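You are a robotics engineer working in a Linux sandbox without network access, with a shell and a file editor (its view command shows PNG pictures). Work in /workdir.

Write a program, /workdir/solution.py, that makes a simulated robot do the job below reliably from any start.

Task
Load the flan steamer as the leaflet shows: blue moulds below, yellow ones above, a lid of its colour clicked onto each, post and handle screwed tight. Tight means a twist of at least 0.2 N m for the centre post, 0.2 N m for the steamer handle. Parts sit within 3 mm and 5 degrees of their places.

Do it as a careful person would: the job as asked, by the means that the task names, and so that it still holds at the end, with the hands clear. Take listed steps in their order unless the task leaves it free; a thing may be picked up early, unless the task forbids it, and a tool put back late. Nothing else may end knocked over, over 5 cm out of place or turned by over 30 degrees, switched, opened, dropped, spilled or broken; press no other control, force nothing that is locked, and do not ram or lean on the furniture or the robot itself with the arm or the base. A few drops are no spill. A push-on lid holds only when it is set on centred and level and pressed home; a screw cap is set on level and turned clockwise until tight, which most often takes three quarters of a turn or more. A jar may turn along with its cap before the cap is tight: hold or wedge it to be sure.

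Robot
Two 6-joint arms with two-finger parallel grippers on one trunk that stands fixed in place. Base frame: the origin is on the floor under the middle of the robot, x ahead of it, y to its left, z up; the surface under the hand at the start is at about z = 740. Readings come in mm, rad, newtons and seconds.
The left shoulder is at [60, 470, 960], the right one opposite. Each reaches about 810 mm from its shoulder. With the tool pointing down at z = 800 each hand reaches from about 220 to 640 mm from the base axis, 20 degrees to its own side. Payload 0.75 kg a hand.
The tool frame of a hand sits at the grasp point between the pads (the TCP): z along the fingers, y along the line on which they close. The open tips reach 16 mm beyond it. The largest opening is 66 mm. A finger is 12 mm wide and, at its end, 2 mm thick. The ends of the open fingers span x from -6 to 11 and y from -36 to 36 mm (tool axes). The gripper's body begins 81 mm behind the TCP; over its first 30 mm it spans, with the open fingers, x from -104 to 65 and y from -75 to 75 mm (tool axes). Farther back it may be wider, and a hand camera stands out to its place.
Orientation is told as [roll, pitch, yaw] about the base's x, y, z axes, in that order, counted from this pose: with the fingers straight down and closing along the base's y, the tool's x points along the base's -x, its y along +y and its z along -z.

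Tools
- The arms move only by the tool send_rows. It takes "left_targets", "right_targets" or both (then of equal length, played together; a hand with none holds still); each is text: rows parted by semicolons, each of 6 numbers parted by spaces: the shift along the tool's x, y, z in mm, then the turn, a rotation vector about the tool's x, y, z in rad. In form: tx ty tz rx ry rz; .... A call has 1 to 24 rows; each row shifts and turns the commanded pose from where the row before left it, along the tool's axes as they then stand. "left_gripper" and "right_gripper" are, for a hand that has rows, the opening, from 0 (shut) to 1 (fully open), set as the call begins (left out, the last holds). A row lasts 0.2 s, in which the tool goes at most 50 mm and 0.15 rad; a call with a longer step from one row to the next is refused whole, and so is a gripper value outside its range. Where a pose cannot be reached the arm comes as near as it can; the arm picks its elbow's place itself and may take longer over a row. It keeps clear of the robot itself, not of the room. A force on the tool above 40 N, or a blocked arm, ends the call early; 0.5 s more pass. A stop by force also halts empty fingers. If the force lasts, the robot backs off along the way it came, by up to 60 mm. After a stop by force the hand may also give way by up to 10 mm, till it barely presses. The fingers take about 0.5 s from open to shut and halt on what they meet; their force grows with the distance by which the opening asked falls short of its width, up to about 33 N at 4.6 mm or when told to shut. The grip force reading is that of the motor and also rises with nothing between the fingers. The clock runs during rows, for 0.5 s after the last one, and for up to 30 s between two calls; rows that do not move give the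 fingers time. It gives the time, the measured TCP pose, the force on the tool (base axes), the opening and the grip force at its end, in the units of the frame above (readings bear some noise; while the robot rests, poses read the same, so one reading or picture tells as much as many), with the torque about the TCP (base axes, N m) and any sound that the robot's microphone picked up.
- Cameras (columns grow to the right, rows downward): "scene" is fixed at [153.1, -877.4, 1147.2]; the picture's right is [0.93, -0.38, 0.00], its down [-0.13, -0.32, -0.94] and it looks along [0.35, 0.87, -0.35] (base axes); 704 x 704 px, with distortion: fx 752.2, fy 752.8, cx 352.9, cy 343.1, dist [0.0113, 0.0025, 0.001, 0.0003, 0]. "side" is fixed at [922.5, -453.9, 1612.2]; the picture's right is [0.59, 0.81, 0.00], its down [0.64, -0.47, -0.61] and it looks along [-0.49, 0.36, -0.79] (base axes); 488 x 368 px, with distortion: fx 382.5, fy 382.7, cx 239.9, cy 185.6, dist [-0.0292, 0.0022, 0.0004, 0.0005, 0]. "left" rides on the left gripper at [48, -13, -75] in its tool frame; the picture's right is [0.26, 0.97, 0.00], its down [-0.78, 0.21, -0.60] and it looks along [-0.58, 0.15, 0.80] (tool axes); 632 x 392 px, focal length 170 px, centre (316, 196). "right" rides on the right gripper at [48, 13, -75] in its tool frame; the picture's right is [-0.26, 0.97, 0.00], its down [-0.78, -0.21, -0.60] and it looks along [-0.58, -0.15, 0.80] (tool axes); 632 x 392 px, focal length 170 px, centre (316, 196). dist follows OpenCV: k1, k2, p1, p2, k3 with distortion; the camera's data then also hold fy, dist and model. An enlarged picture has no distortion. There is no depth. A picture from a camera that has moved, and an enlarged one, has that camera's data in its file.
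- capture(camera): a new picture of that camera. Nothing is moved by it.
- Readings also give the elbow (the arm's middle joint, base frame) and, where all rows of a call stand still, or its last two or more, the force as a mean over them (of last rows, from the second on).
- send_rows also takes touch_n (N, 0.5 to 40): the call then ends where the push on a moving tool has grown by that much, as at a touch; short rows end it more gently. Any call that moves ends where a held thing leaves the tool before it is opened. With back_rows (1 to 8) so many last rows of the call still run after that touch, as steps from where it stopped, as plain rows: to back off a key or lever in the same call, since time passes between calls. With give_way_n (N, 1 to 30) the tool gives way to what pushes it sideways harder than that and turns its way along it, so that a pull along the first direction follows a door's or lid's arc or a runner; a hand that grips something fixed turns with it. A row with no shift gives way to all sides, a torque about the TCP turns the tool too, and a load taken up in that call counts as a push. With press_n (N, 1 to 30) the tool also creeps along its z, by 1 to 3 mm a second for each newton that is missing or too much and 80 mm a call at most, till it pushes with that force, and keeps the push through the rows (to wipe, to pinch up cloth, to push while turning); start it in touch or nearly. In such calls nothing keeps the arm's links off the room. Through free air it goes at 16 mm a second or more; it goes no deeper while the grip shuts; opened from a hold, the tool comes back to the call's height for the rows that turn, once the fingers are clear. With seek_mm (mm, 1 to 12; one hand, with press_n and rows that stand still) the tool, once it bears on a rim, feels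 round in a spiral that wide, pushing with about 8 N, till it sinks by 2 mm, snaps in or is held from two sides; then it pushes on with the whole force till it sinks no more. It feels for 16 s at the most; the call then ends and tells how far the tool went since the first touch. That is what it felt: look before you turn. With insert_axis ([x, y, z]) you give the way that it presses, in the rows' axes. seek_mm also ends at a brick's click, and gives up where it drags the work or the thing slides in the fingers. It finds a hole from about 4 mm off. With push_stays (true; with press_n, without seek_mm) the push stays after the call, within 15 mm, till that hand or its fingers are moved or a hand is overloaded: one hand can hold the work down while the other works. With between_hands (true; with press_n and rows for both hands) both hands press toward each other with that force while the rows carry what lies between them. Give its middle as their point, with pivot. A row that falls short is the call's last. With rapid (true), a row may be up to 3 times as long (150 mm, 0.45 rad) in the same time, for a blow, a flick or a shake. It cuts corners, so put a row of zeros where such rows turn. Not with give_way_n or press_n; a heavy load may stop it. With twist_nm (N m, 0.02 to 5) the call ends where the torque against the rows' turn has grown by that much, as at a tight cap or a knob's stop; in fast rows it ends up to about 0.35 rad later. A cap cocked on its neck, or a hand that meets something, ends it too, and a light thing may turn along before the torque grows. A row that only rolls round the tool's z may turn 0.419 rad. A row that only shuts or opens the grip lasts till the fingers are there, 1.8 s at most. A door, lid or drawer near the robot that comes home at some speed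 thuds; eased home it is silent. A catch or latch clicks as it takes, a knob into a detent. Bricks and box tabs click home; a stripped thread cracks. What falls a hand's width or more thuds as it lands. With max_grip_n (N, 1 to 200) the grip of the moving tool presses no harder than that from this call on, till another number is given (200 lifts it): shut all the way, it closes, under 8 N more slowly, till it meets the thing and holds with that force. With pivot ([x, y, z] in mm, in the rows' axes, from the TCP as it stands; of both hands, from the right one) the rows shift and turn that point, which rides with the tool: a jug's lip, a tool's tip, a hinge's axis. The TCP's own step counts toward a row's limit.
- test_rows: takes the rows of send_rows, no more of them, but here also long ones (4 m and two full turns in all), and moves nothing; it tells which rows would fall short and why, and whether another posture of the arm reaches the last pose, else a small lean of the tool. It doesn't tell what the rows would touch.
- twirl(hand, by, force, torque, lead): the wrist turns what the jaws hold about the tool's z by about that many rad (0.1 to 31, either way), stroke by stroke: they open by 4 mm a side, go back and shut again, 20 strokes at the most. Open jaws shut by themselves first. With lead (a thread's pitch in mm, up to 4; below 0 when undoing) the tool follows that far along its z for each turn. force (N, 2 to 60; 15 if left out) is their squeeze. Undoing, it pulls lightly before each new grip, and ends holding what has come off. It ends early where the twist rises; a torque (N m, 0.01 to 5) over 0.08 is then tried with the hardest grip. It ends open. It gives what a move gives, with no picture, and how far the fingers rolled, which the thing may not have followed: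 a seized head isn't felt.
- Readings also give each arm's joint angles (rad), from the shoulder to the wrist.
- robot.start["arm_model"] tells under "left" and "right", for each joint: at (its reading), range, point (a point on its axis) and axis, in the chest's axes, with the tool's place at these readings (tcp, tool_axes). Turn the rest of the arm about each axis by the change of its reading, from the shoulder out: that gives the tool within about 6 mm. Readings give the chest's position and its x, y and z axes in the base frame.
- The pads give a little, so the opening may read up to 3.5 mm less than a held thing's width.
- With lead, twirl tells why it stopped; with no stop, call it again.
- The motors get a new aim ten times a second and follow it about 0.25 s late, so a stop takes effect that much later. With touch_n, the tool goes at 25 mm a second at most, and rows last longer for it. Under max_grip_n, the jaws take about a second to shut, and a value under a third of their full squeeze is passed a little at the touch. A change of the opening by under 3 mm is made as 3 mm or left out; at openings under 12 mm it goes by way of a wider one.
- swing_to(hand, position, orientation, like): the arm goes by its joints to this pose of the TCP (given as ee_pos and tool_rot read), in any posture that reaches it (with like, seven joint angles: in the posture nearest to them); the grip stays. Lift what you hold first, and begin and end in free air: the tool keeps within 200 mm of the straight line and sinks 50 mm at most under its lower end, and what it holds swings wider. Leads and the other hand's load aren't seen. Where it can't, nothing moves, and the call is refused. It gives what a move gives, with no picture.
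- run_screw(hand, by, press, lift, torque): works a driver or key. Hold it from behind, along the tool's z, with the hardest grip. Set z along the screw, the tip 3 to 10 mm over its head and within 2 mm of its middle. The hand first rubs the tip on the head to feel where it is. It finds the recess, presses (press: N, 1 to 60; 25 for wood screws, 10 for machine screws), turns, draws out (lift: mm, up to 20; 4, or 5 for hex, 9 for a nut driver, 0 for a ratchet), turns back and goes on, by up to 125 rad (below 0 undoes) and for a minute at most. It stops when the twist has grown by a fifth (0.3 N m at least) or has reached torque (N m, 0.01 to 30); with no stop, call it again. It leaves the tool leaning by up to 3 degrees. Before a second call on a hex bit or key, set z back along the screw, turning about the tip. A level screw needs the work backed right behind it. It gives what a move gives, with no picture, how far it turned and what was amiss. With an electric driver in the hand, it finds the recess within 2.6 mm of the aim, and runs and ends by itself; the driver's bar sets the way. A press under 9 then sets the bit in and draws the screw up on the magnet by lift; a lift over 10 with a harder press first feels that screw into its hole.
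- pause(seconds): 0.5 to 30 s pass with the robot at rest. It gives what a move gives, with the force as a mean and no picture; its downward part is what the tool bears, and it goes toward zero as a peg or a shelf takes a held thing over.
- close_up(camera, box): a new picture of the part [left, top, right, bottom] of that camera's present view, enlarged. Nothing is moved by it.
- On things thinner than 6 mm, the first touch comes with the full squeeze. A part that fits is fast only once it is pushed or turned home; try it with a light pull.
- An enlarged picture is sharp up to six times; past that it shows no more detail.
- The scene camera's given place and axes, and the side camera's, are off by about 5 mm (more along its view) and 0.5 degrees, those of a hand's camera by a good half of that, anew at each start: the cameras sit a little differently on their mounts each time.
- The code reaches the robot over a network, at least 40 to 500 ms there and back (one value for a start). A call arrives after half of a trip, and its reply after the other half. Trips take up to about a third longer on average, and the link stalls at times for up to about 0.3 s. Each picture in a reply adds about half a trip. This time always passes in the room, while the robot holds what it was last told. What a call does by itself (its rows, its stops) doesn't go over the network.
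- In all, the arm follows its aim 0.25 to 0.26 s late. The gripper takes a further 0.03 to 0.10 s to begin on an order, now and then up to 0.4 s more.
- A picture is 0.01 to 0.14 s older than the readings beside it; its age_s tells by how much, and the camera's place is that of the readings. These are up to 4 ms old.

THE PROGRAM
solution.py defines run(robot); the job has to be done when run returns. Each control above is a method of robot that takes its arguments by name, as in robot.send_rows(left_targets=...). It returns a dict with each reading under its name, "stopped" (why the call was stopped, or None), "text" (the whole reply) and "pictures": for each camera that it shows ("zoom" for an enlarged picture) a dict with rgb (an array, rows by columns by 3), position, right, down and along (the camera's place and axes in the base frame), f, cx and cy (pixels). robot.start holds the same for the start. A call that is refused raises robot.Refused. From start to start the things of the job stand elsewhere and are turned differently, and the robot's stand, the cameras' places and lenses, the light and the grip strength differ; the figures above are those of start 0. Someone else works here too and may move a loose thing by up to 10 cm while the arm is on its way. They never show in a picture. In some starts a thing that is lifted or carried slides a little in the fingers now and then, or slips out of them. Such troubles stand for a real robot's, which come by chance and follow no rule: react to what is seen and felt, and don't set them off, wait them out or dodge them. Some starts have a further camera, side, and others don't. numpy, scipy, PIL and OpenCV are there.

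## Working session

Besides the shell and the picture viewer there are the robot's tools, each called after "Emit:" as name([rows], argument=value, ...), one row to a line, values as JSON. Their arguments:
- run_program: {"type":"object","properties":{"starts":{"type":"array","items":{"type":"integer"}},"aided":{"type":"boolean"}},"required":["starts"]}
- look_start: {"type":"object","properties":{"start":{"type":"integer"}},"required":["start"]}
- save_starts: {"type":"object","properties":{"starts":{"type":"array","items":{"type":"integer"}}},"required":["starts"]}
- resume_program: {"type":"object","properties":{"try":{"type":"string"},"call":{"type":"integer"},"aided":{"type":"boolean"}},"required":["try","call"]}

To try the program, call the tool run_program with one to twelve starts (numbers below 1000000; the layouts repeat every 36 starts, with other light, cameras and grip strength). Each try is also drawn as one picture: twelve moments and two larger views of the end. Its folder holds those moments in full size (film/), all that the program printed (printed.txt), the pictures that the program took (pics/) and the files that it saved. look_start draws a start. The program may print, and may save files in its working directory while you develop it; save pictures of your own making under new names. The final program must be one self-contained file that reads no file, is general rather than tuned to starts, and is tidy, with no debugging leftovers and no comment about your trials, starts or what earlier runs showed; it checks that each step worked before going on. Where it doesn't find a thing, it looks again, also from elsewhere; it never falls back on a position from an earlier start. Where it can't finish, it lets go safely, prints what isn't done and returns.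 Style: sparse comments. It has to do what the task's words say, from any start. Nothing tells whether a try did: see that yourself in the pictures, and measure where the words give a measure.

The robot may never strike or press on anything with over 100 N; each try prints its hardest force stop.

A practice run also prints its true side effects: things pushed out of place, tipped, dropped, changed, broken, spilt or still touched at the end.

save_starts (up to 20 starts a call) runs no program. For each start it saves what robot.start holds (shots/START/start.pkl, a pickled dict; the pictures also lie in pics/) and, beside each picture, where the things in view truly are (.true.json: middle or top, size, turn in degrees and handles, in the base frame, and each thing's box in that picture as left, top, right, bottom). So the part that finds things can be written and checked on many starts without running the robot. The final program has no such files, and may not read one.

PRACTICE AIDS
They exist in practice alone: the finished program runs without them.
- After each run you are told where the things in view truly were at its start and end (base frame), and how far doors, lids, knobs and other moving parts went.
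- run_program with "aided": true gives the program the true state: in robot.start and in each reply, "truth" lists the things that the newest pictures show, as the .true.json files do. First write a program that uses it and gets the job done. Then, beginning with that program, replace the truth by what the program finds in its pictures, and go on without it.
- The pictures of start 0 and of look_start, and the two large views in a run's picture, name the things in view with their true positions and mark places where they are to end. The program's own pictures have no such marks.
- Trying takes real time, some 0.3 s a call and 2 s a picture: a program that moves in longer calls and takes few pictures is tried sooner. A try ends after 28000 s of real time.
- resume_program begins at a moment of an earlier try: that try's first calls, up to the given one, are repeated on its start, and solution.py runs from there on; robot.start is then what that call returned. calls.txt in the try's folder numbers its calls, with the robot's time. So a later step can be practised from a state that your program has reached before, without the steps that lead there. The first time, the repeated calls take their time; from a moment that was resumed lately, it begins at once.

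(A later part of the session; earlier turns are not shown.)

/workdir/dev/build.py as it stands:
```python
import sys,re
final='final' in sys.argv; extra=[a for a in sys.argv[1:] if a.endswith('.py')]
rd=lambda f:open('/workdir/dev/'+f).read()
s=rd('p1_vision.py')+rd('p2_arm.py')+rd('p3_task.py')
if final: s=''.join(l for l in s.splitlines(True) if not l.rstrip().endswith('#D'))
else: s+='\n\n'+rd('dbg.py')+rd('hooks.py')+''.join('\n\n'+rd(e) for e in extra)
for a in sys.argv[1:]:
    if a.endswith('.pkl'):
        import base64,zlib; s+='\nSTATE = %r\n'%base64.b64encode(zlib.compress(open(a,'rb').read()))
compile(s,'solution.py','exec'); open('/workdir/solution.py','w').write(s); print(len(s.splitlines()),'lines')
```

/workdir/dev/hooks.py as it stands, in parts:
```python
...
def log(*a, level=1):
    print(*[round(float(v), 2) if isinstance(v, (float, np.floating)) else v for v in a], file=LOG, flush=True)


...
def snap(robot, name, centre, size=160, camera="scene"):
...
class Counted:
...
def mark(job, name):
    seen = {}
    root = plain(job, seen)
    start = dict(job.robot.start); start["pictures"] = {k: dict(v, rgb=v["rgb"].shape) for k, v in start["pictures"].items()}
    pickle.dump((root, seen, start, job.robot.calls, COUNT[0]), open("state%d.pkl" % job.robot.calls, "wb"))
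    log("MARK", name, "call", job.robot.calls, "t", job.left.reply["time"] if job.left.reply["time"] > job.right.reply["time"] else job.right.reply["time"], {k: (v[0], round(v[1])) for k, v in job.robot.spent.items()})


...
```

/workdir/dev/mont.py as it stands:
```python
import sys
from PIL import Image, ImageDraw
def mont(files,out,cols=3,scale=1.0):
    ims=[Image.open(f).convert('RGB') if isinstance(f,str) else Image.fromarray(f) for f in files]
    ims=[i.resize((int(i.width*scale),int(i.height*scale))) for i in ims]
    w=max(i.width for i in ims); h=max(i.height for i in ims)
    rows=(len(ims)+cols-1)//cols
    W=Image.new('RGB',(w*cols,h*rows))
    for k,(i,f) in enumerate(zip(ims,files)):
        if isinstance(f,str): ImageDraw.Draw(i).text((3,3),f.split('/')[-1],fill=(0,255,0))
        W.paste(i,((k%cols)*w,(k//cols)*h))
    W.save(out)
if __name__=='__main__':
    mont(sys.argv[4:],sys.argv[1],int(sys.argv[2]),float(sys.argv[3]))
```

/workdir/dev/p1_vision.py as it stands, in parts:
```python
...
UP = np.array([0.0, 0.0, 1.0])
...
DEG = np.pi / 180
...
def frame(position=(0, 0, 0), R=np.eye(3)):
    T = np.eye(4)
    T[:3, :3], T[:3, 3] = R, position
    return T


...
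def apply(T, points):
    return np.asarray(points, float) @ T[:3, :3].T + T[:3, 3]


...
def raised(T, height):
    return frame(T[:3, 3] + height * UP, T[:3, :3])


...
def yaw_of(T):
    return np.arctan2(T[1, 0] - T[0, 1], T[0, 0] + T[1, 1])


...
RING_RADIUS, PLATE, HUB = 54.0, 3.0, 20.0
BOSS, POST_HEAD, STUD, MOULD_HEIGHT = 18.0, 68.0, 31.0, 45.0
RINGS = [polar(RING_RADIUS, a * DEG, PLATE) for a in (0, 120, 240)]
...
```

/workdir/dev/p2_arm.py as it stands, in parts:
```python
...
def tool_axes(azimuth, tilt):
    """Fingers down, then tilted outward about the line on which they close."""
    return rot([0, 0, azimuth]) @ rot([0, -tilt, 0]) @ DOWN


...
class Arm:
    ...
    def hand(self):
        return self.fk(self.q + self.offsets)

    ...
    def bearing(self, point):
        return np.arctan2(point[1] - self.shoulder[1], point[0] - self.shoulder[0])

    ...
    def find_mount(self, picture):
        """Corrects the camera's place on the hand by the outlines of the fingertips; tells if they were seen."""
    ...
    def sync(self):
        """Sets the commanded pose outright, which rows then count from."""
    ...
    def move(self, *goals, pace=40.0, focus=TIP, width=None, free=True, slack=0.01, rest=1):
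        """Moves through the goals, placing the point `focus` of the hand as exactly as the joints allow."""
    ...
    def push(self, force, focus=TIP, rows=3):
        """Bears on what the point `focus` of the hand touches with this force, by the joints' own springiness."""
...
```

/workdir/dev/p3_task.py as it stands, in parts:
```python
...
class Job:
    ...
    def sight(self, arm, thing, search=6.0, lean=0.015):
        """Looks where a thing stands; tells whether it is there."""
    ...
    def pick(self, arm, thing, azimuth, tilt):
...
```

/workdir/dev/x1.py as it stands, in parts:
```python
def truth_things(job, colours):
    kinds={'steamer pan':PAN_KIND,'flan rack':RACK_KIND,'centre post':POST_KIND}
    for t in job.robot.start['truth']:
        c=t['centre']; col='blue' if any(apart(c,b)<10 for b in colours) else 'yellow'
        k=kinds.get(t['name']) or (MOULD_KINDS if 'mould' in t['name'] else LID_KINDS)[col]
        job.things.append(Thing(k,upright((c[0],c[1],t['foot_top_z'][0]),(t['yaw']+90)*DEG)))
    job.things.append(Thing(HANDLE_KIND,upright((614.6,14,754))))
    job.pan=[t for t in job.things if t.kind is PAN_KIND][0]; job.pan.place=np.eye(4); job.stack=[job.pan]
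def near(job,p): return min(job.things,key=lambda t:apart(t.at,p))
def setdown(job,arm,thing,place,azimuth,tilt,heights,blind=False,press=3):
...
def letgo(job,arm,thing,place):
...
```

```bash
cd /workdir/dev; cat p3_task.py; cat hooks.py; cat dbg.py; cat x1.py; cat layouts.py
```

```text
# ---------------------------------------------------------------- the things on the table

class Kind:
    """A sort of part: where the fingers pinch it, how wide it is there, and how far they open for it."""

    def __init__(self, name, shape, pinch=0.0, depth=0.0, width=0.0, gape=0.0):
        self.name, self.shape, self.pinch, self.width, self.gape = name, shape, pinch, width, gape
        self.pad = TIP - [1, 0, depth]


PAN_KIND = Kind("pan", PAN)
RACK_KIND = Kind("rack", RACK, 14, 8, 22, 38)
MOULD_KINDS = {c: Kind(c + " mould", MOULDS[c], 42, 11, 56, 66) for c in MOULDS}
LID_KINDS = {c: Kind(c + " lid", LIDS[c], 21.5, 7.5, 17, 38) for c in LIDS}
POST_KIND = Kind("post", POST, 60, 9, 30, 48)
HANDLE_KIND = Kind("handle", HANDLE, 63, 9, 35, 54)


class Thing:
    def __init__(self, kind, pose):
        self.kind, self.shape, self.pose = kind, kind.shape, pose
        self.floor = pose[2, 3]
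        self.place = None
        self.held = None

    @property
    def at(self):
        return self.pose[:3, 3]

    def level(self):
        return upright([*self.at[:2], self.floor], yaw_of(self.pose))

    def cloud(self, margin=0.0, pose=None):
        """Points round the thing's outline."""
        circles = self.shape.circles[np.hypot(*self.shape.circles[:, :2].T) == 0]
        ring = np.array([polar(1, a) for a in np.arange(12) * 30 * DEG])
        points = np.concatenate([ring * (r + margin) + [0, 0, z] for _, _, r, z in circles])
        return apply(self.pose if pose is None else pose, points)


def clearance(points, things):
    """Least distance from the points to the things, taken as solid below their circles."""
    least = np.inf
    for thing in things:
        circles = thing.shape.circles[thing.shape.circles[:, 2] > 3.95]
        centres = apply(thing.pose, circles[:, [0, 1, 3]])
        aside = np.linalg.norm(points[:, None, :2] - centres[:, :2], axis=2) - circles[:, 2]
        least = min(least, np.maximum(aside, points[:, None, 2] - centres[:, 2]).min())
    return least


def hand_at(kind, pose, azimuth, tilt):
    R = pose[:3, :3] @ tool_axes(azimuth - yaw_of(pose), tilt)
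    return frame(apply(pose, kind.pinch * UP) - R @ kind.pad, R)


# ---------------------------------------------------------------- the job

class Job:
    def __init__(self, robot):
        self.robot = robot
        self.left, self.right = self.arms = Arm(robot, "left"), Arm(robot, "right")
        self.things, self.pan, self.stack = [], None, []

    def around(self, point, *but, within=260):
        return [t for t in self.things if t not in but and apart(t.at, point) < within]

    def fit(self, view, thing, guess=None, **options):
        guess = thing.level() if guess is None else guess
        others = [(t.shape, t.pose) for t in self.around(guess[:3, 3], thing, within=170)]
        return Fit(view, guess, alone(thing.shape), others, **options)

    def sight(self, arm, thing, search=6.0, lean=0.015):
        """Looks where a thing stands; tells whether it is there."""
        view = arm.view(thing.cloud(search + 4, thing.level()))
        fit = self.fit(view, thing, spread=(6, 4, lean, 0.05), search=search)
        show("sight " + thing.kind.name, fit)  #D
        if fit.good():
            thing.pose = arm.calibrate(fit, thing.floor) @ fit.pose
        return fit.good()

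    def travel(self, arm, goal, width=None, **options):
        """Goes to the goal over everything that is in the way."""
        start, load = arm.hand, arm.load
        cloud = hand_cloud(arm.width if width is None else max(width, arm.width))
        if load:
            cloud = np.r_[cloud, load.cloud(0, load.held)]
        things = [t for t in self.things if t is not load]
        n = int(apart(start[:3, 3], goal[:3, 3]) / 20) + 3
        poses = [blend(start, goal, k / n) for k in range(n + 1)]
        height = min(start[2, 3], goal[2, 3])
        for pose in poses:
            while True:
                points = apply(raised(pose, max(height - pose[2, 3], 0)), cloud)
                if points[:, 2].min() > TABLE + 12 and clearance(points, self.around(pose[:3, 3], load, within=350)) > 14:
                    break
                height += 5
        over = [raised(pose, max(height - pose[2, 3], 0)) for pose in (start, goal)]
        stops = [pose for pose, end in zip(over, (start, goal)) if pose[2, 3] > end[2, 3] + 1]
        return arm.move(*stops, goal, width=width, **options)

    def pick(self, arm, thing, azimuth, tilt):
        kind = thing.kind
        goal = lambda: hand_at(kind, thing.pose, azimuth, tilt)
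        clear = thing.shape.height - kind.pinch + 12
        self.travel(arm, raised(goal(), clear + 45), kind.gape)
        if not self.sight(arm, thing, 30):
            return False
        for height in (clear + 8, 0):
            arm.move(raised(goal(), height), pace=20)
            self.sight(arm, thing)
            log("pick off", difference(arm.hand, raised(goal(), height)) * [1, 1, 1, 57, 57, 57])  #D
        arm.grip(0, 2)
        log("gripped", arm.width, arm.reply[arm.name + "_gripper_force"])  #D
        thing.held, arm.load = inv(arm.hand) @ thing.pose, thing
        arm.move(raised(arm.hand, 25), pace=15)
        self.in_hand(arm, arm.view(thing.cloud(6, arm.hand @ thing.held)))
        return True

    def in_hand(self, arm, view, search=4.0):
        thing = arm.load
        fit = Fit(view, arm.hand @ thing.held, alone(thing.shape), spread=(2, 2, 0.04, 0.04), search=search)
        show("held " + thing.kind.name, fit)  #D
        log("   slid", difference(inv(arm.hand) @ fit.pose, thing.held) * [1, 1, 1, 57, 57, 57], "w", arm.width)  #D
        if fit.good():
            thing.held = inv(arm.hand) @ fit.pose
        thing.pose = arm.hand @ thing.held
        return fit.good()

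    def sight_steamer(self, arm, view, search=4.0, but=None):
        parts = [t for t in self.stack if t is not but]
        others = [(t.shape, t.pose) for t in self.around(self.pan.at, *parts)]
        fit = Fit(view, self.pan.level(), [(t.shape, t.place) for t in parts], others, (5, 4, 0.015, 0.03), search)
        show("steamer", fit)  #D
        if fit.good(0.45):
            pose = arm.calibrate(fit, TABLE) @ fit.pose
            view.pose = arm.hand @ arm.mount
            for t in self.stack:
                t.pose = pose @ t.place
        return fit.good(0.45)


import pickle, time
from PIL import Image
np.set_printoptions(linewidth=220, suppress=True, precision=1)
LOG = open("log.txt", "w")
COUNT = [0]


def log(*a, level=1):
    print(*[round(float(v), 2) if isinstance(v, (float, np.floating)) else v for v in a], file=LOG, flush=True)


def show(name, *fits):
    COUNT[0] += 1
    im = None
    for f in fits:
        im = overlay(f, None, im)
    cv2.putText(im, "%d %s " % (COUNT[0], name) + " ".join("%.2f/%d" % (f.share, f.count) for f in fits), (4, im.shape[0] - 6), 0, 0.5, (255, 255, 0))
    Image.fromarray(im).save("v%03d.jpg" % COUNT[0], quality=88)
    log("  v%03d" % COUNT[0], name, *["| %s lean %.1f yaw %.1f sh %.2f n %d" % (f.pose[:3, 3], lean_of(f.pose) / DEG, yaw_of(f.pose) / DEG, f.share, f.count) for f in fits])


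def snap(robot, name, centre, size=160, camera="scene"):
    p = robot.start["pictures"][camera]
    d = np.array(centre) - p["position"]
    z = d @ p["along"]
    u, v, h = p["cx"] + p["f"] * (d @ p["right"]) / z, p["cy"] + p["f"] * (d @ p["down"]) / z, p["f"] * size / z / 2
    r = robot.close_up(camera=camera, box=[int(u - h), int(v - h), int(u - h) + int(2 * h), int(v - h) + int(2 * h)])
    COUNT[0] += 1
    im = r["pictures"]["zoom"]["rgb"].copy()
    cv2.putText(im, "%d %s" % (COUNT[0], name), (4, 16), 0, 0.6, (255, 255, 0))
    Image.fromarray(im).save("s%03d.jpg" % COUNT[0], quality=88)
    return r


RECORDS = []


def record(arm, r):
    extra = [l for l in r["text"].split("\n") if not l.startswith(("left_", "right_", "time", "chest", "left joints", "right joints", "truth"))]
    if extra and hasattr(arm, "aim"):
        log("  TEXT", r["time"], extra, [k for k in r if not k.startswith(("left", "right", "time", "chest")) and k not in ("text", "stopped", "pictures", "truth")])
    if hasattr(arm, "aim"):
        RECORDS.append((arm.name, r["time"], arm.q, arm.aim.copy(), arm.jacobian(arm.q, arm.fk(arm.q)[:3, 3]), r[arm.name + "_wrist_force"], r[arm.name + "_ft_torque"]))
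        pickle.dump(RECORDS, open("records.pkl", "wb"))


class Counted:
    def __init__(self, robot, calls=0):
        self.inner, self.start, self.Refused, self.calls, self.spent = robot, robot.start, robot.Refused, calls, {}

    def __getattr__(self, name):
        def call(**kw):
            t = time.time()
            r = getattr(self.inner, name)(**kw)
            self.calls += 1
            s = self.spent.setdefault(name, [0, 0]); s[0] += 1; s[1] += round(time.time() - t, 2)
            return r
        return call


def plain(x, seen):
    """Object graph -> picklable data that names its classes."""
    if isinstance(x, Kind):
        return ("kind", x.name)
    if isinstance(x, Shape):
        return ("shape", [k.name for k in ALL_KINDS() if k.shape is x][0])
    if isinstance(x, Counted):
        return ("robot",)
    if type(x).__name__ in ("Job", "Arm", "Thing"):
        if id(x) not in seen:
            seen[id(x)] = None
            seen[id(x)] = (type(x).__name__, {k: plain(v, seen) for k, v in vars(x).items() if k != "reply"})
        return ("obj", id(x))
    if isinstance(x, (list, tuple)):
        return ("seq", [plain(v, seen) for v in x])
    if isinstance(x, dict):
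        return ("dict", [(plain(k, seen), plain(v, seen)) for k, v in x.items()])
    return ("val", x)


def ALL_KINDS():
    return [v for v in globals().values() if isinstance(v, Kind)] + [*MOULD_KINDS.values(), *LID_KINDS.values()]


def mark(job, name):
    seen = {}
    root = plain(job, seen)
    start = dict(job.robot.start); start["pictures"] = {k: dict(v, rgb=v["rgb"].shape) for k, v in start["pictures"].items()}
    pickle.dump((root, seen, start, job.robot.calls, COUNT[0]), open("state%d.pkl" % job.robot.calls, "wb"))
    log("MARK", name, "call", job.robot.calls, "t", job.left.reply["time"] if job.left.reply["time"] > job.right.reply["time"] else job.right.reply["time"], {k: (v[0], round(v[1])) for k, v in job.robot.spent.items()})


def restore(robot):
    import base64, zlib
    root, seen, start, calls, COUNT[0] = pickle.loads(zlib.decompress(base64.b64decode(STATE)))
    start["pictures"] = {k: dict(v, rgb=np.zeros(v["rgb"], np.uint8)) for k, v in start["pictures"].items()}
    robot = Counted(robot, calls); robot.start = start
    made = {i: object.__new__(globals()[c]) for i, (c, _) in seen.items()}
    def build(x):
        t = x[0]
        if t in ("kind", "shape"):
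            k = [k for k in ALL_KINDS() if k.name == x[1]][0]
            return k if t == "kind" else k.shape
        return robot if t == "robot" else made[x[1]] if t == "obj" else [build(v) for v in x[1]] if t == "seq" else {build(k): build(v) for k, v in x[1]} if t == "dict" else x[1]
    for i, (c, d) in seen.items():
        vars(made[i]).update({k: build(v) for k, v in d.items()})
    job = build(root)
    r = robot.pause(seconds=0.5)
    for a in job.arms:
        a.take(r)
    return job
def overlay(fit, text='', im=None):
    v=fit.view
    if im is None:
        im=np.clip(v.rgb*1.15,0,255).astype(np.uint8)
        im[(v.free==0)&(np.indices(v.free.shape).sum(0)%6==0)]=(90,0,90)
    P,N,C=fit.edges()
    if len(P):
        uv=v.project(P); off=v.match(uv,N,C,3); sc=v.scale(P.mean(0))
        for (x,y),o,c in zip(uv,off,C):
            col=(255,0,0) if np.isnan(o) or abs(o)>max(1,0.3*sc) else (0,255,0) if c.any() else (0,255,255)
            cv2.rectangle(im,(int(x),int(y)),(int(x)+1,int(y)+1),col,-1)
    if text is not None:
        cv2.putText(im,'%s sh %.2f n %d d %.2f'%(text,fit.share,fit.count,fit.doubt()),(4,im.shape[0]-6),0,0.45,(255,255,0))
    return im
def truth_things(job, colours):
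    kinds={'steamer pan':PAN_KIND,'flan rack':RACK_KIND,'centre post':POST_KIND}
    for t in job.robot.start['truth']:
        c=t['centre']; col='blue' if any(apart(c,b)<10 for b in colours) else 'yellow'
        k=kinds.get(t['name']) or (MOULD_KINDS if 'mould' in t['name'] else LID_KINDS)[col]
        job.things.append(Thing(k,upright((c[0],c[1],t['foot_top_z'][0]),(t['yaw']+90)*DEG)))
    job.things.append(Thing(HANDLE_KIND,upright((614.6,14,754))))
    job.pan=[t for t in job.things if t.kind is PAN_KIND][0]; job.pan.place=np.eye(4); job.stack=[job.pan]
def near(job,p): return min(job.things,key=lambda t:apart(t.at,p))
def setdown(job,arm,thing,place,azimuth,tilt,heights,blind=False,press=3):
    foot=thing.held[:3,3]
    hand0=hand_at(thing.kind,job.pan.level()@place,azimuth,tilt)
    if thing.kind is not RACK_KIND: place=upright(place[:3,3],yaw_of(hand0@thing.held)-yaw_of(job.pan.pose))
    goal=lambda h: raised(job.pan.pose@place,h)@inv(thing.held)
    for i,h in enumerate(heights):
        if i==0: job.travel(arm,goal(h),pace=30,focus=foot)
        else: arm.move(goal(h),pace=12,focus=foot)
        thing.pose=arm.hand@thing.held
        view=arm.view(np.r_[job.pan.cloud(5),thing.cloud(3)])
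        job.in_hand(arm,view)
        if not blind: job.sight_steamer(arm,view,15 if i==0 else 3)
        thing.pose=arm.hand@thing.held
        log('OFF',h,difference(thing.pose,job.pan.pose@place)*[1,1,1,57,57,57])
    if arm.width<5: raise Trouble('dropped')
    r=arm.move(goal(-press),pace=8,focus=foot,free=False)
    thing.pose=arm.hand@thing.held
    view=arm.view(np.r_[job.pan.cloud(5),thing.cloud(3)]); job.in_hand(arm,view)
    if not blind: job.sight_steamer(arm,view,3)
    log('DOWN',difference(thing.pose,job.pan.pose@place)*[1,1,1,57,57,57],arm.reply['text'].split('\n')[-1] if 0 else '')
    snap(job.robot,'down',thing.at+[0,0,20],200)
    return place
def letgo(job,arm,thing,place):
    arm.grip(thing.kind.gape,2); arm.load=None
    arm.move(raised(arm.hand,45),pace=15)
    view=arm.view(np.r_[job.pan.cloud(5),thing.cloud(3)]); job.sight_steamer(arm,view,4)
    fit=job.fit(view,thing,job.pan.pose@place,spread=(3,3,0.03,0.03),search=4); show('placed',fit)
    thing.place=inv(job.pan.pose)@fit.pose; thing.pose=fit.pose; job.stack.append(thing)
    log('PLACED',difference(thing.place,place)*[1,1,1,57,57,57])
    r=snap(job.robot,'placed',thing.at+[0,0,20],200)
    log([(t['name'],t['centre'],t['yaw'],t['tilt'],t['foot_top_z']) for t in r.get('truth',[]) if apart(t['centre'],job.pan.at)<100])
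def run(robot):
    robot=Counted(robot)
    job=Job(robot); L=job.left; truth_things(job,[(306,184),(312,-145),(359,421),(316,-363),(578,483),(587,-368)])
    for a in job.arms: a.find_mount(robot.start['pictures'][a.name]); a.sync()
    job.right.move(frame((330,-560,1000),tool_axes(0,0)))
    az=L.bearing(job.pan.at); tilt=10*DEG
    for h,t,s in ((200,0,50),(130,30,20),(60,10,10)):
        L.move(frame(job.pan.at+[0,0,h],tool_axes(az,t*DEG))); job.sight(L,job.pan,s,0.08 if h==200 else 0.02); log('offsets',L.offsets*1e3)
    rack=near(job,(510,324)); job.pick(L,rack,az+yaw_of(rack.pose),tilt); log('offsets',L.offsets*1e3)
    place=setdown(job,L,rack,frame([0,0,BOSS]),az,tilt,(36,),True)
    letgo(job,L,rack,place); mark(job,'rack')
    m=near(job,(306,184)); job.pick(L,m,L.bearing(m.at),tilt)
    place=setdown(job,L,m,rack.place@frame(RINGS[1]),az,tilt,(30,10),press=1)
    letgo(job,L,m,place); mark(job,'mould')
    lid=near(job,(578,483)); job.pick(L,lid,L.bearing(lid.at),tilt)
    place=setdown(job,L,lid,m.place@frame([0,0,MOULD_HEIGHT]),az,tilt,(20,5),press=5); mark(job,'lid down')
    for f in (5,10,15,20,25,30):
        r=L.push(-f*UP,apply(lid.held,20*UP),2)
        log('press',f,(L.hand@lid.held)[:3,3]-m.at,r['left_wrist_force'],r['left_ft_torque'],r['stopped'])
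    snap(robot,'pressed',lid.at,120)
    L.push(0*UP); L.move(raised(L.hand,6),free=False)
    snap(robot,'lifted',lid.at,120)
    L.move(raised(L.hand,-6),free=False)
    letgo(job,L,lid,place); mark(job,'lid')
    post=near(job,(626,94)); job.pick(L,post,L.bearing(post.at),32*DEG)
    place=setdown(job,L,post,frame([0,0,BOSS+HUB]),az,32*DEG,(35,16),press=1); mark(job,'post down')
    letgo(job,L,post,place); mark(job,'post')
import json,glob,numpy as np
def layout(n):
    out=[]
    for f in glob.glob(f'/workdir/shots/{n}/pics/*.true.json'):
        for t in json.load(open(f))['things']:
            if not any(t['name']==u['name'] and np.hypot(*(np.array(t['centre'][:2])-u['centre'][:2]))<5 for u in out): out.append(t)
    return out
if __name__=='__main__':
    for n in range(20):
        L=layout(n); g=lambda k:[t for t in L if t['name']==k]
        pan=g('steamer pan')[0]['centre']; p=g('centre post')[0]; y=np.radians(p['yaw']); h=np.array(p['centre'][:2])+81*np.array([np.cos(y),np.sin(y)])
        f=lambda c:'(%d,%d|%d %d)'%(c[0],c[1],np.hypot(c[0]-60,c[1]-470),np.hypot(c[0]-60,c[1]+470))
        print(n,len(L),'pan',f(pan),'post',f(p['centre']),p['yaw'],'handle',f(h),'racks',*[f(t['centre']) for t in g('flan rack')], set(t['name'] for t in L)-{'steamer pan','flan rack','flan lid','flan mould','centre post'} or '')
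```

View /workdir/start0/pics/000_scene.png

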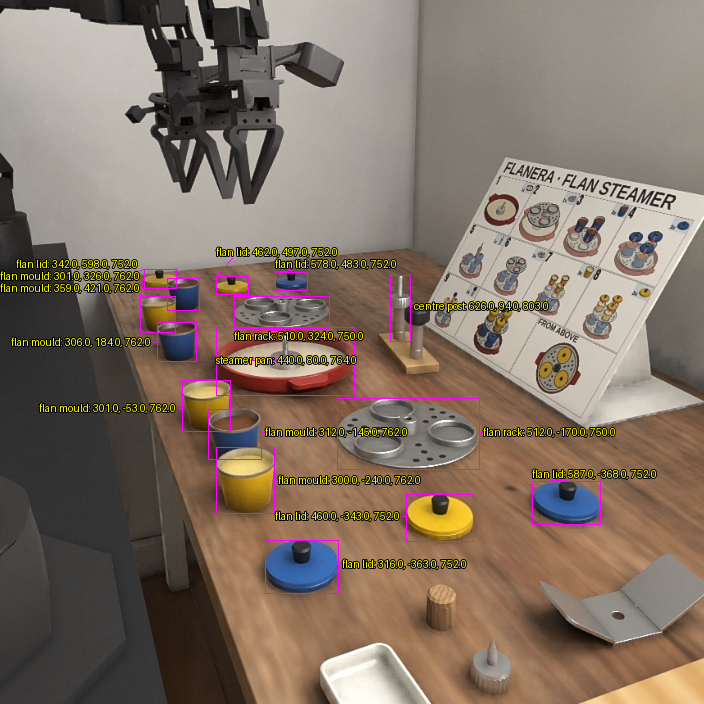

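View /workdir/start0/pics/000_side.png

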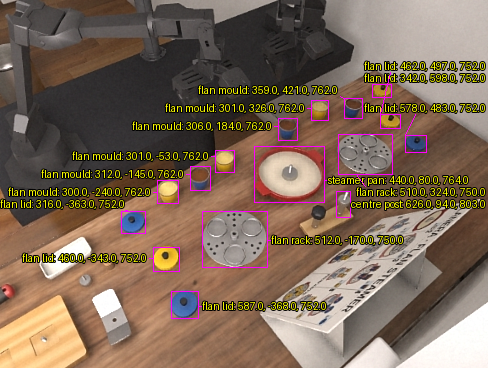

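```bash
cd /workdir/dev; python layouts.py; ls ../runs; ls ../runs/009_start0 | head -80 | tr '\n' ' '
```

```text
0 16 pan (440,80|544 668) post (626,94|679 799) -98.0 handle (614,13|718 736) racks (510,324|473 912) (512,-170|783 542) 
1 16 pan (440,180|478 752) post (606,244|590 898) -60.0 handle (646,173|657 870) racks (522,440|462 1020) (503,-54|686 607) 
2 16 pan (440,80|544 668) post (594,104|647 783) -81.0 handle (606,23|705 736) racks (533,325|494 925) (540,-144|779 580) 
3 16 pan (440,130|509 710) post (634,149|657 844) -90.0 handle (634,68|700 786) racks (506,356|460 938) (568,-124|781 614) 
4 16 pan (440,180|478 752) post (605,208|604 869) -96.0 handle (596,127|636 802) racks (489,399|434 969) (478,-68|681 579) 
5 16 pan (440,80|544 668) post (597,97|653 780) -93.0 handle (592,16|699 721) racks (566,322|527 939) (553,-180|815 571) 
6 16 pan (440,80|544 668) post (583,97|642 771) -92.0 handle (580,16|690 711) racks (495,319|460 900) (578,-163|817 602) 
7 16 pan (440,80|544 668) post (591,135|627 804) -93.0 handle (586,54|671 743) racks (544,306|511 914) (507,-202|807 521) 
8 16 pan (440,80|544 668) post (585,106|638 779) -88.0 handle (587,25|690 723) racks (558,359|510 967) (478,-170|764 514) 
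9 16 pan (490,30|615 659) post (666,100|710 831) -95.0 handle (658,19|749 773) racks (556,279|531 898) (544,-230|851 540) 
10 16 pan (440,180|478 752) post (600,219|595 875) -76.0 handle (619,140|649 828) racks (483,426|425 990) (531,-68|715 619) 
11 16 pan (440,80|544 668) post (602,78|668 770) -92.0 handle (599,-2|717 713) racks (552,390|498 990) (513,-186|797 534) 
12 16 pan (440,80|544 668) post (614,114|658 804) -86.0 handle (619,33|709 752) racks (581,307|545 935) (647,-141|847 672) 
13 16 pan (440,80|544 668) post (642,139|669 842) -98.0 handle (630,58|703 778) racks (495,319|460 900) (588,-193|847 596) 
14 16 pan (440,80|544 668) post (606,166|624 838) -88.0 handle (608,85|670 780) racks (521,318|485 912) (505,-160|771 542) 
15 16 pan (440,80|544 668) post (607,91|665 783) -103.0 handle (588,12|699 715) racks (489,362|442 936) (501,-157|766 540) 
16 16 pan (440,80|544 668) post (595,98|651 780) -76.0 handle (614,19|714 739) racks (518,318|482 911) (580,-135|797 618) 
17 16 pan (440,80|544 668) post (584,135|621 800) -90.0 handle (584,54|669 741) racks (512,317|477 907) (551,-159|797 581) 
18 16 pan (440,80|544 668) post (591,139|625 807) -94.0 handle (585,58|667 744) racks (467,293|443 864) (486,-168|767 522) 
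19 16 pan (440,130|509 710) post (591,167|611 829) -75.0 handle (611,88|670 785) racks (520,373|470 960) (569,-113|773 621) 
002_start0
003_start0
004_start0
005_start0
006_start0
007_start0
008_start0
009_start0
010_start0
011_start0
012_start0
012_start1
calls.txt film film.png log.txt pics printed.txt s011.jpg s014.jpg s027.jpg s030.jpg s043.jpg s044.jpg s047.jpg solution.py v001.jpg v002.jpg v003.jpg v004.jpg v005.jpg v006.jpg v007.jpg v008.jpg v009.jpg v010.jpg v012.jpg v013.jpg v015.jpg v016.jpg v017.jpg v018.jpg v019.jpg v020.jpg v021.jpg v022.jpg v023.jpg v024.jpg v025.jpg v026.jpg v028.jpg v029.jpg v031.jpg v032.jpg v033.jpg v034.jpg v035.jpg v036.jpg v037.jpg v038.jpg v039.jpg v040.jpg v041.jpg v042.jpg v045.jpg v046.jpg 
```

```bash
cd /workdir/runs/009_start0; cat log.txt | cut -c1-200 | tail -70; head -5 calls.txt | cut -c1-200; wc -l calls.txt; cat printed.txt | tail -5 | cut -c1-300
```

```text
   slid [ 0.9  2.3  0.1  0.9 -0.3 -0.2] w 54.7
  move l 6 [-0.7  1.9 -1.1] dq [-2.  1.  1.  2.  5. -2.] by [ -72.  209. -543.  -31.  335.    0.] F [-6.2, 4.9, -0.6]
  v019 held blue mould | [419.9 140.5 804.6] lean 0.4 yaw 4.6 sh 0.69 n 229
   slid [-0.   0.   0.1 -0.  -0.   0. ] w 54.7
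  v020 steamer | [447.4  92.3 738.8] lean 0.3 yaw 0.4 sh 0.49 n 287
OFF 45 [ 0.1  2.6 44.9  0.5  0.5 -0.7]
  move l 2 [1.8 1.5 0.3] dq [-3.  0. -1. -4.  0. -4.] by [  3.  37.  25.   0. -73.  23.] F [1.2, -0.8, 1.2]
  v021 held blue mould | [421.3 139.5 782.2] lean 0.2 yaw 5.4 sh 0.59 n 212
   slid [ 0.2 -0.  -0.1 -0.   0.2  0. ] w 54.7
  v022 steamer | [447.5  92.7 739.3] lean 0.2 yaw 0.3 sh 0.62 n 332
OFF 22 [ 1.4  1.2 21.9 -0.  -0.   0.1]
  move l 2 [ 0.4  0.1 -0.1] dq [-1. -1.  2.  2. -4.  0.] by [  3.  22.   8.   0. -29.   0.] F [0.0, -0.4, 2.2]
  v023 held blue mould | [420.3 138.3 770.2] lean 0.3 yaw 5.3 sh 0.50 n 207
   slid [-0.1 -0.   0.1  0.  -0.1 -0. ] w 54.7
  v024 steamer | [447.1  91.5 740. ] lean 0.3 yaw 0.2 sh 0.63 n 340
OFF 10 [ 0.6  1.2  9.1 -0.3  0.   0.2]
  move l 2 [ 1.2 -0.   2.6] dq [-2. -6.  2.  2. -1.  0.] by [  2.  26.   0.   0. -24.   0.] F [-0.7, 2.3, 5.9]
  v025 held blue mould | [420.8 137.1 760.7] lean 0.4 yaw 5.4 sh 0.54 n 199
   slid [-0.  -0.   0.   0.1 -0.  -0. ] w 54.7
  v026 steamer | [447.1  91.6 740.2] lean 0.3 yaw -0.3 sh 0.32 n 353
DOWN [ 1.2 -0.  -0.4 -0.5 -0.   0.2] 
  move l 3 [ 0.4 -0.3  1. ] dq [ 0. -3.  3.  2. -5.  0.] by [  0. -82. -31.   0. 112.   0.] F [-0.2, 0.5, -2.9]
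  v028 steamer | [447.   92.2 739.6] lean 0.2 yaw 0.2 sh 0.64 n 459
  v029 placed | [420.9 137.  760.9] lean 0.2 yaw 5.2 sh 0.76 n 174
PLACED [ 1.5 -1.   0.4  0.1  0.4  0. ]
[('steamer pan', [440.0, 80.0, 764.0], -90.0, 0, [740.0, 789.0]), ('flan rack', [440.0, 79.0, 768.0], -90.0, 0, [758.0, 778.0]), ('flan mould', [414.0, 125.0, 783.0], -84.0, 0, [761.0, 806.0])]
  move l 10 [1.  0.9 3.8] dq [-2. -3. -9.  0. 13.  0.] by [-778.  116. -139.   23.   29.   28.] F [-7.0, 1.0, 0.0]
  v031 sight blue lid | [576.3 496.6 739.6] lean 0.1 yaw -84.0 sh 0.84 n 155
  move l 3 [ 0.6 -2.3  0.2] dq [ 4.  2. -4.  3.  3.  5.] by [ -25.   65.   37.    0. -103.  -34.] F [0.1, 0.1, 1.9]
  v032 sight blue lid | [576.7 496.1 739.6] lean 0.2 yaw -84.0 sh 0.77 n 194
pick off [ 0.2 -1.9  0.2  0.3 -0.  -0.2]
  move l 2 [-0.3 -0.7 -0.5] dq [ 1.  1.  0.  0.  1. -7.] by [ -3.  46.   5.   0. -51.   0.] F [1.7, -0.7, 1.3]
  v033 sight blue lid | [575.5 496.9 739.2] lean 0.4 yaw -84.0 sh 0.66 n 172
pick off [ 0.7 -1.6  0.1  0.4 -0.2 -0.5]
gripped 14.8 32.7
  move l 2 [ 0.9 -0.7 -1.4] dq [ 0.  3.  0.  5. -7. -4.] by [  0. -49.  -5.   0.  54.   0.] F [-0.5, -1.0, -4.5]
  v034 held blue lid | [577.2 494.7 763.6] lean 1.5 yaw -83.8 sh 0.85 n 126
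   slid [-0.6 -1.5 -0.5  1.1  0.1 -0.5] w 14.8
  move l 14 [-0.9  2.5 -0.3] dq [-1. -8. 15. -3. -9. -2.] by [ 804. -220.   83.  -32.  130.    7.] F [-6.2, 4.5, -0.7]
  v035 held blue lid | [420.2 139.5 845.6] lean 0.5 yaw -130.5 sh 0.50 n 121
   slid [-0.  -0.   0.  -0.  -0.1  0. ] w 14.8
  v036 steamer | [447.4  92.7 739.3] lean 0.3 yaw 0.2 sh 0.52 n 339
OFF 40 [-1.2  2.1 40.  -0.  -0.1 -0.1]
  move l 3 [-1.3  0.5 -2.5] dq [ 2.  3.  4.  0. -3. -3.] by [  0.  46.  15.   0. -60.   0.] F [0.9, -0.7, 2.2]
  v037 held blue lid | [420.1 137.7 817.9] lean 0.4 yaw -130.9 sh 0.35 n 121
   slid [-0.1 -0.   0.3 -0.2  0.   0. ] w 14.8
  v038 steamer | [446.6  91.6 739.4] lean 0.3 yaw 0.1 sh 0.54 n 279
OFF 15 [-0.9  1.4 12.5  0.3  0.1 -0.4]
  move l 1 [ 0.1  0.4 -0. ] dq [ 0.  0. -1.  0.  2.  0.] by [  0.  15.   4.   0. -23.   0.] F [0.8, -0.9, 1.6]
  v039 held blue lid | [421.1 136.7 810.3] lean 0.5 yaw -130.9 sh 0.35 n 113
   slid [-0.2  0.   0.5 -0.2  0.   0. ] w 14.8
  v040 steamer | [447.   91.3 740.8] lean 0.4 yaw 0.1 sh 0.51 n 272
OFF 5 [-0.2  0.7  3.7  0.1  0.1 -0.5]
  move l 1 [-0.6  1.1 -1.1] dq [ 0.  3. -2.  0.  6.  0.] by [  0.   6.   4.   0. -13.   0.] F [0.6, -0.8, 2.0]
  v041 held blue lid | [420.4 137.1 805.6] lean 0.3 yaw -131.0 sh 0.37 n 115
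   slid [-0.1 -0.   0.3 -0.1  0.1  0. ] w 14.8
  v042 steamer | [446.4  91.8 740. ] lean 0.1 yaw 0.0 sh 0.53 n 265
DOWN [-0.4  0.6 -0.6  0.2  0.1 -0.4] 
press 0 [ 0.2  0.1 40.8] [0.2, -1.0, 3.2] None []
press 1 [ 0.3 -0.5 39.4] [-0.4, -0.1, 6.9] None []
press 2 [ 1.8 -1.5 39.7] [-1.1, 1.7, 12.2] None []
press 3 [ 2.6 -2.3 39.7] [-2.3, 3.4, 16.0] None []
press 4 [ 4.6 -3.8 39.7] [-1.6, 2.8, 17.6] None []
press 5 [ 6.9 -5.6 40.3] [-2.4, 3.5, 19.4] None []
  move l 1 [-0.9 -0.5  0.4] dq [ 0. -3.  4.  6. -3.  0.] by [ 0. -1.  0.  0.  0.  0.] F [5.2, -4.0, -0.1]
  move l 3 [ 1.2 -0.5  0.7] dq [  0.   4. -11.   0.   9.   0.] by [  0. -73. -44.   0. 118.   0.] F [-0.7, 0.0, -3.1]
  v045 steamer | [447.   91.6 739.5] lean 0.1 yaw -0.2 sh 0.64 n 381
  v046 placed | [422.  135.  801.4] lean 0.2 yaw -130.8 sh 0.63 n 158
PLACED [ 0.3 -1.6 -4.5 -0.1 -0.1 -0. ]
[('steamer pan', [440.0, 80.0, 764.0], -90.0, 0, [740.0, 789.0]), ('flan rack', [440.0, 79.0, 768.0], -90.0, 0, [758.0, 778.0]), ('flan mould', [415.0, 123.0, 783.0], -83.0, 0, [761.0, 806.0]), ('flan
1 1.4 s swing_to
2 2.2 s swing_to
3 4.6 s send_rows
4 6.7 s send_rows
5 6.8 s close_up
81 calls.txt
```

```bash
cd /workdir/runs/011_start0; ls | tr '\n' ' '; cd /workdir/dev; python mont.py /tmp/m.jpg 3 0.8 ../runs/009_start0/v035.jpg ../runs/009_start0/v040.jpg ../runs/009_start0/v042.jpg ../runs/009_start0/v045.jpg ../runs/009_start0/s044.jpg ../runs/009_start0/s047.jpg
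```

```text
calls.txt film film.png log.txt pics printed.txt records.pkl s010.jpg s013.jpg s024.jpg s027.jpg s038.jpg s039.jpg s040.jpg s043.jpg s054.jpg s057.jpg solution.py state27.pkl state47.pkl state63.pkl state78.pkl state94.pkl state98.pkl v001.jpg v002.jpg v003.jpg v004.jpg v005.jpg v006.jpg v007.jpg v008.jpg v009.jpg v011.jpg v012.jpg v014.jpg v015.jpg v016.jpg v017.jpg v018.jpg v019.jpg v020.jpg v021.jpg v022.jpg v023.jpg v025.jpg v026.jpg v028.jpg v029.jpg v030.jpg v031.jpg v032.jpg v033.jpg v034.jpg v035.jpg v036.jpg v037.jpg v041.jpg v042.jpg v044.jpg v045.jpg v046.jpg v047.jpg v048.jpg v049.jpg v050.jpg v051.jpg v052.jpg v053.jpg v055.jpg v056.jpg 
```

View /tmp/m.jpg

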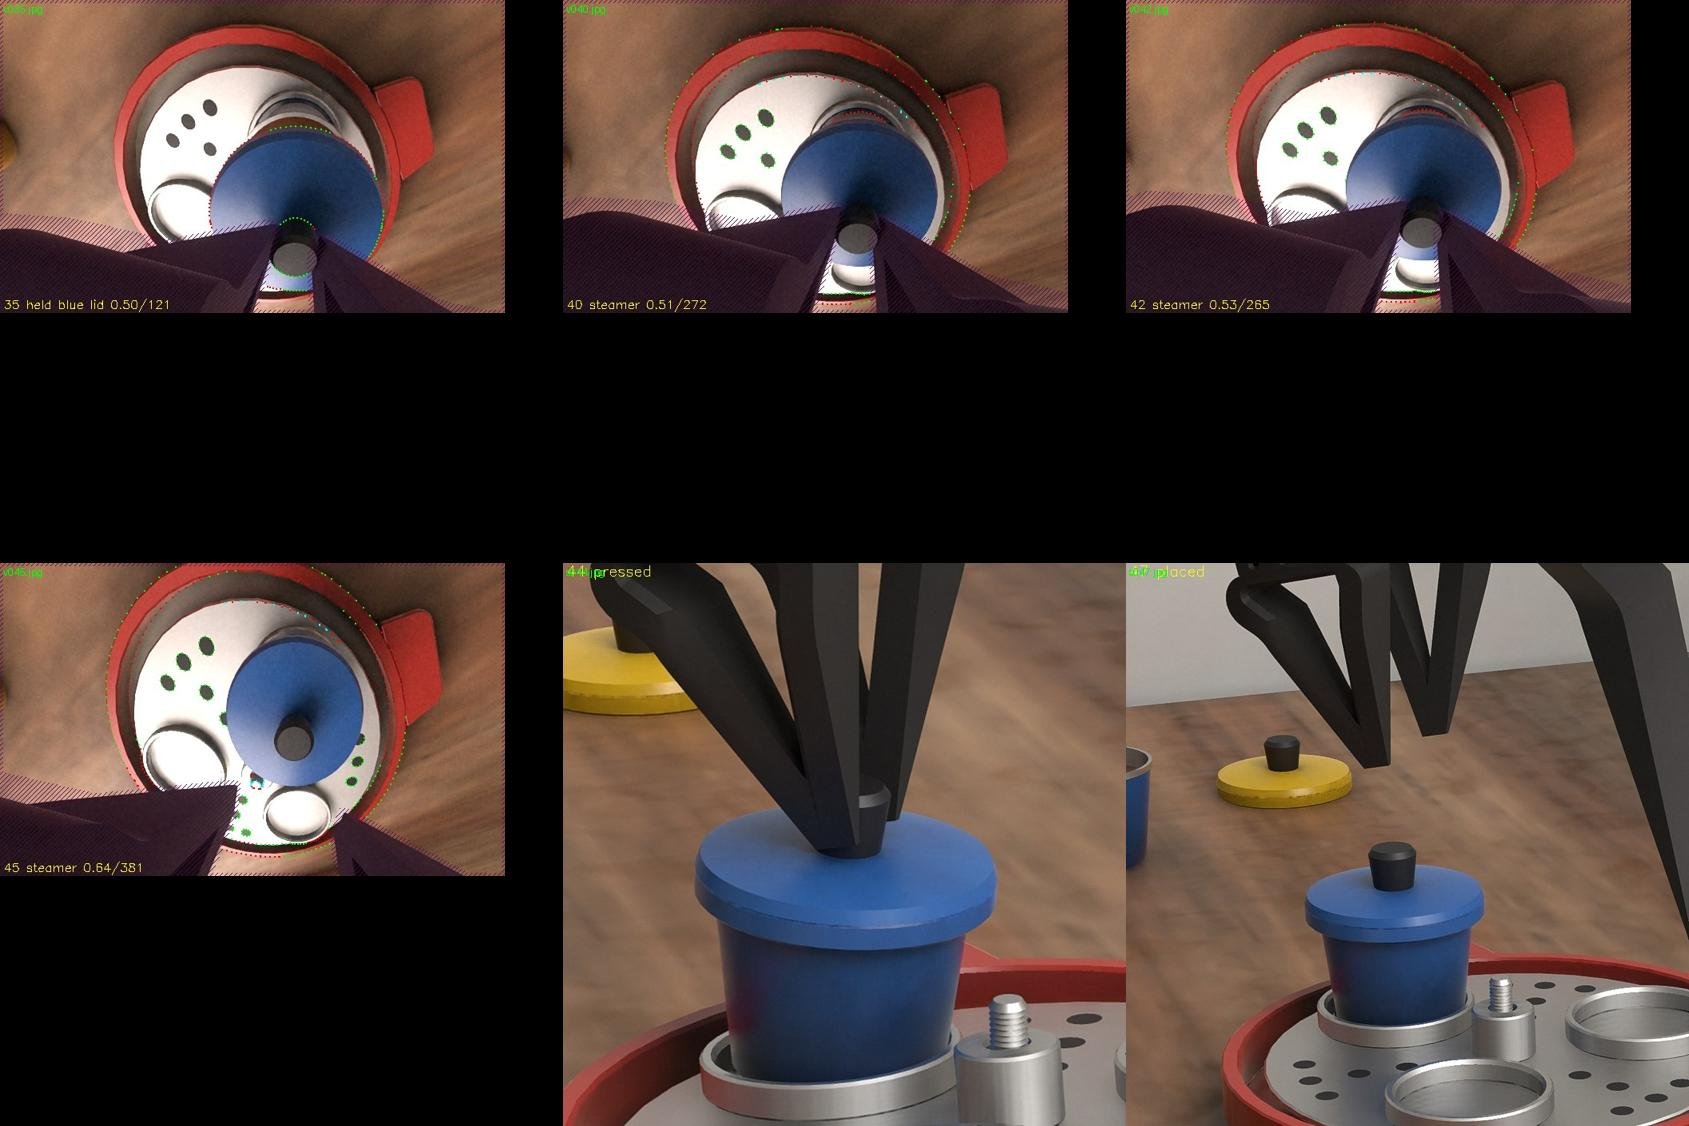

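```bash
cd /workdir/dev; python - <<'E'
s=open('x1.py').read()
head=s[:s.index('def run(robot):')]
open('xlib.py','w').write(head)
open('x3.py','w').write('''
def run(robot):
    robot=Counted(robot)
    job=Job(robot); L=job.left; truth_things(job,[(306,184),(312,-145),(359,421),(316,-363),(578,483),(587,-368)])
    for a in job.arms: a.find_mount(robot.start['pictures'][a.name]); a.sync()
    job.right.move(frame((330,-560,1000),tool_axes(0,0)))
    az=L.bearing(job.pan.at); tilt=10*DEG
    for h,t,s in ((200,0,50),(130,30,20),(60,10,10)):
        L.move(frame(job.pan.at+[0,0,h],tool_axes(az,t*DEG))); job.sight(L,job.pan,s,0.08 if h==200 else 0.02); log('offsets',L.offsets*1e3)
    rack=near(job,(510,324)); job.pick(L,rack,az+yaw_of(rack.pose),tilt); log('offsets',L.offsets*1e3)
    place=setdown(job,L,rack,frame([0,0,BOSS]),az,tilt,(50,38,35),True)
    letgo(job,L,rack,place); mark(job,'rack')
    m=near(job,(306,184)); job.pick(L,m,L.bearing(m.at),tilt)
    place=setdown(job,L,m,rack.place@frame(RINGS[1]),az,tilt,(35,14,10),press=1)
    letgo(job,L,m,place); mark(job,'mould')
    lid=near(job,(578,483)); job.pick(L,lid,L.bearing(lid.at),tilt)
    place=setdown(job,L,lid,m.place@frame([0,0,MOULD_HEIGHT]),az,tilt,(25,8,4),press=0); mark(job,'lid down')
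    for f in (2,4,7,10,15,20,25,30):
        r=L.push(-f*UP,apply(lid.held,20*UP),2)
        log('press',f,(L.hand@lid.held)[:3,3]-m.at,r['left_wrist_force'],r['left_ft_torque'],r['stopped'])
    log(r['text'][:900])
    snap(robot,'pressed',lid.at,120)
    L.push(0*UP); L.move(raised(L.hand,6),free=False)
    snap(robot,'lifted',lid.at,120)
    L.move(raised(L.hand,-6),free=False)
    letgo(job,L,lid,place); mark(job,'lid')
    post=near(job,(626,94)); job.pick(L,post,L.bearing(post.at),32*DEG)
    place=setdown(job,L,post,frame([0,0,BOSS+HUB]),az,32*DEG,(35,18,14),press=-2); mark(job,'post down')
    letgo(job,L,post,place); mark(job,'post')
''')
E
python build.py xlib.py x3.py
```

```text
949 lines
```

Emit:
run_program(starts=[0], aided=true)

```text
start 0: the program crashed; ended at 44 s after 46 calls; force stops 0; side effects: none; picture: runs/013_start0/film.png
truly, at the start (base frame, mm): steamer pan middle [440.0, 80.0, 764.0], turned -90.0 degrees; flan rack middle [510.0, 324.0, 750.0], turned -89.0 degrees; flan mould middle [306.0, 184.0, 762.0], turned -89.0 degrees; flan mould middle [312.0, -145.0, 762.0], turned -89.0 degrees; flan mould middle [359.0, 421.0, 762.0], turned -58.0 degrees; flan rack middle [512.0, -170.0, 750.0], turned -5.0 degrees; flan mould middle [301.0, -53.0, 762.0], turned -88.0 degrees; flan mould middle [301.0, 326.0, 762.0], turned -92.0 degrees; flan mould middle [300.0, -240.0, 762.0], turned -73.0 degrees; flan lid middle [316.0, -363.0, 752.0], turned 139.0 degrees; flan lid middle [578.0, 483.0, 752.0], turned -174.0 degrees; flan lid middle [587.0, -368.0, 752.0], turned -104.0 degrees; centre post middle [626.0, 94.0, 803.0], turned -98.0 degrees; flan lid middle [342.0, 598.0, 752.0], turned -42.0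 degrees; flan lid middle [460.0, -343.0, 752.0], turned -107.0 degrees; flan lid middle [462.0, 497.0, 752.0], turned -25.0 degrees
truly, at the end (base frame, mm): steamer pan middle [440.0, 80.0, 764.0], turned -90.0 degrees; flan rack middle [440.0, 80.0, 768.0], turned -90.0 degrees; flan mould middle [307.0, 184.0, 762.0], turned -88.0 degrees; flan mould middle [312.0, -145.0, 762.0], turned -89.0 degrees; flan mould middle [359.0, 421.0, 762.0], turned -58.0 degrees; flan rack middle [512.0, -170.0, 750.0], turned -5.0 degrees; flan mould middle [301.0, -53.0, 762.0], turned -88.0 degrees; flan mould middle [301.0, 326.0, 762.0], turned -92.0 degrees; flan mould middle [300.0, -240.0, 762.0], turned -73.0 degrees; flan lid middle [316.0, -363.0, 752.0], turned 139.0 degrees; flan lid middle [578.0, 483.0, 752.0], turned -174.0 degrees; flan lid middle [587.0, -368.0, 752.0], turned -104.0 degrees; centre post middle [626.0, 94.0, 803.0], turned -98.0 degrees; flan lid middle [342.0, 598.0, 752.0], turned -42.0 degrees; flan lid middle [460.0, -343.0, 752.0], turned -107.0 degrees; flan lid middle [462.0, 497.0, 752.0], turned -25.0 degrees
Traceback (most recent call last):
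  File "solution.py", line 934, in run
    place=setdown(job,L,m,rack.place@frame(RINGS[1]),az,tilt,(35,14,10),press=1)
  File "solution.py", line 902, in setdown
    if arm.width<5: raise Trouble('dropped')
                    ^^^^^^^^^^^^^^^^^^^^^^^^
<run_path>.Trouble: dropped
```

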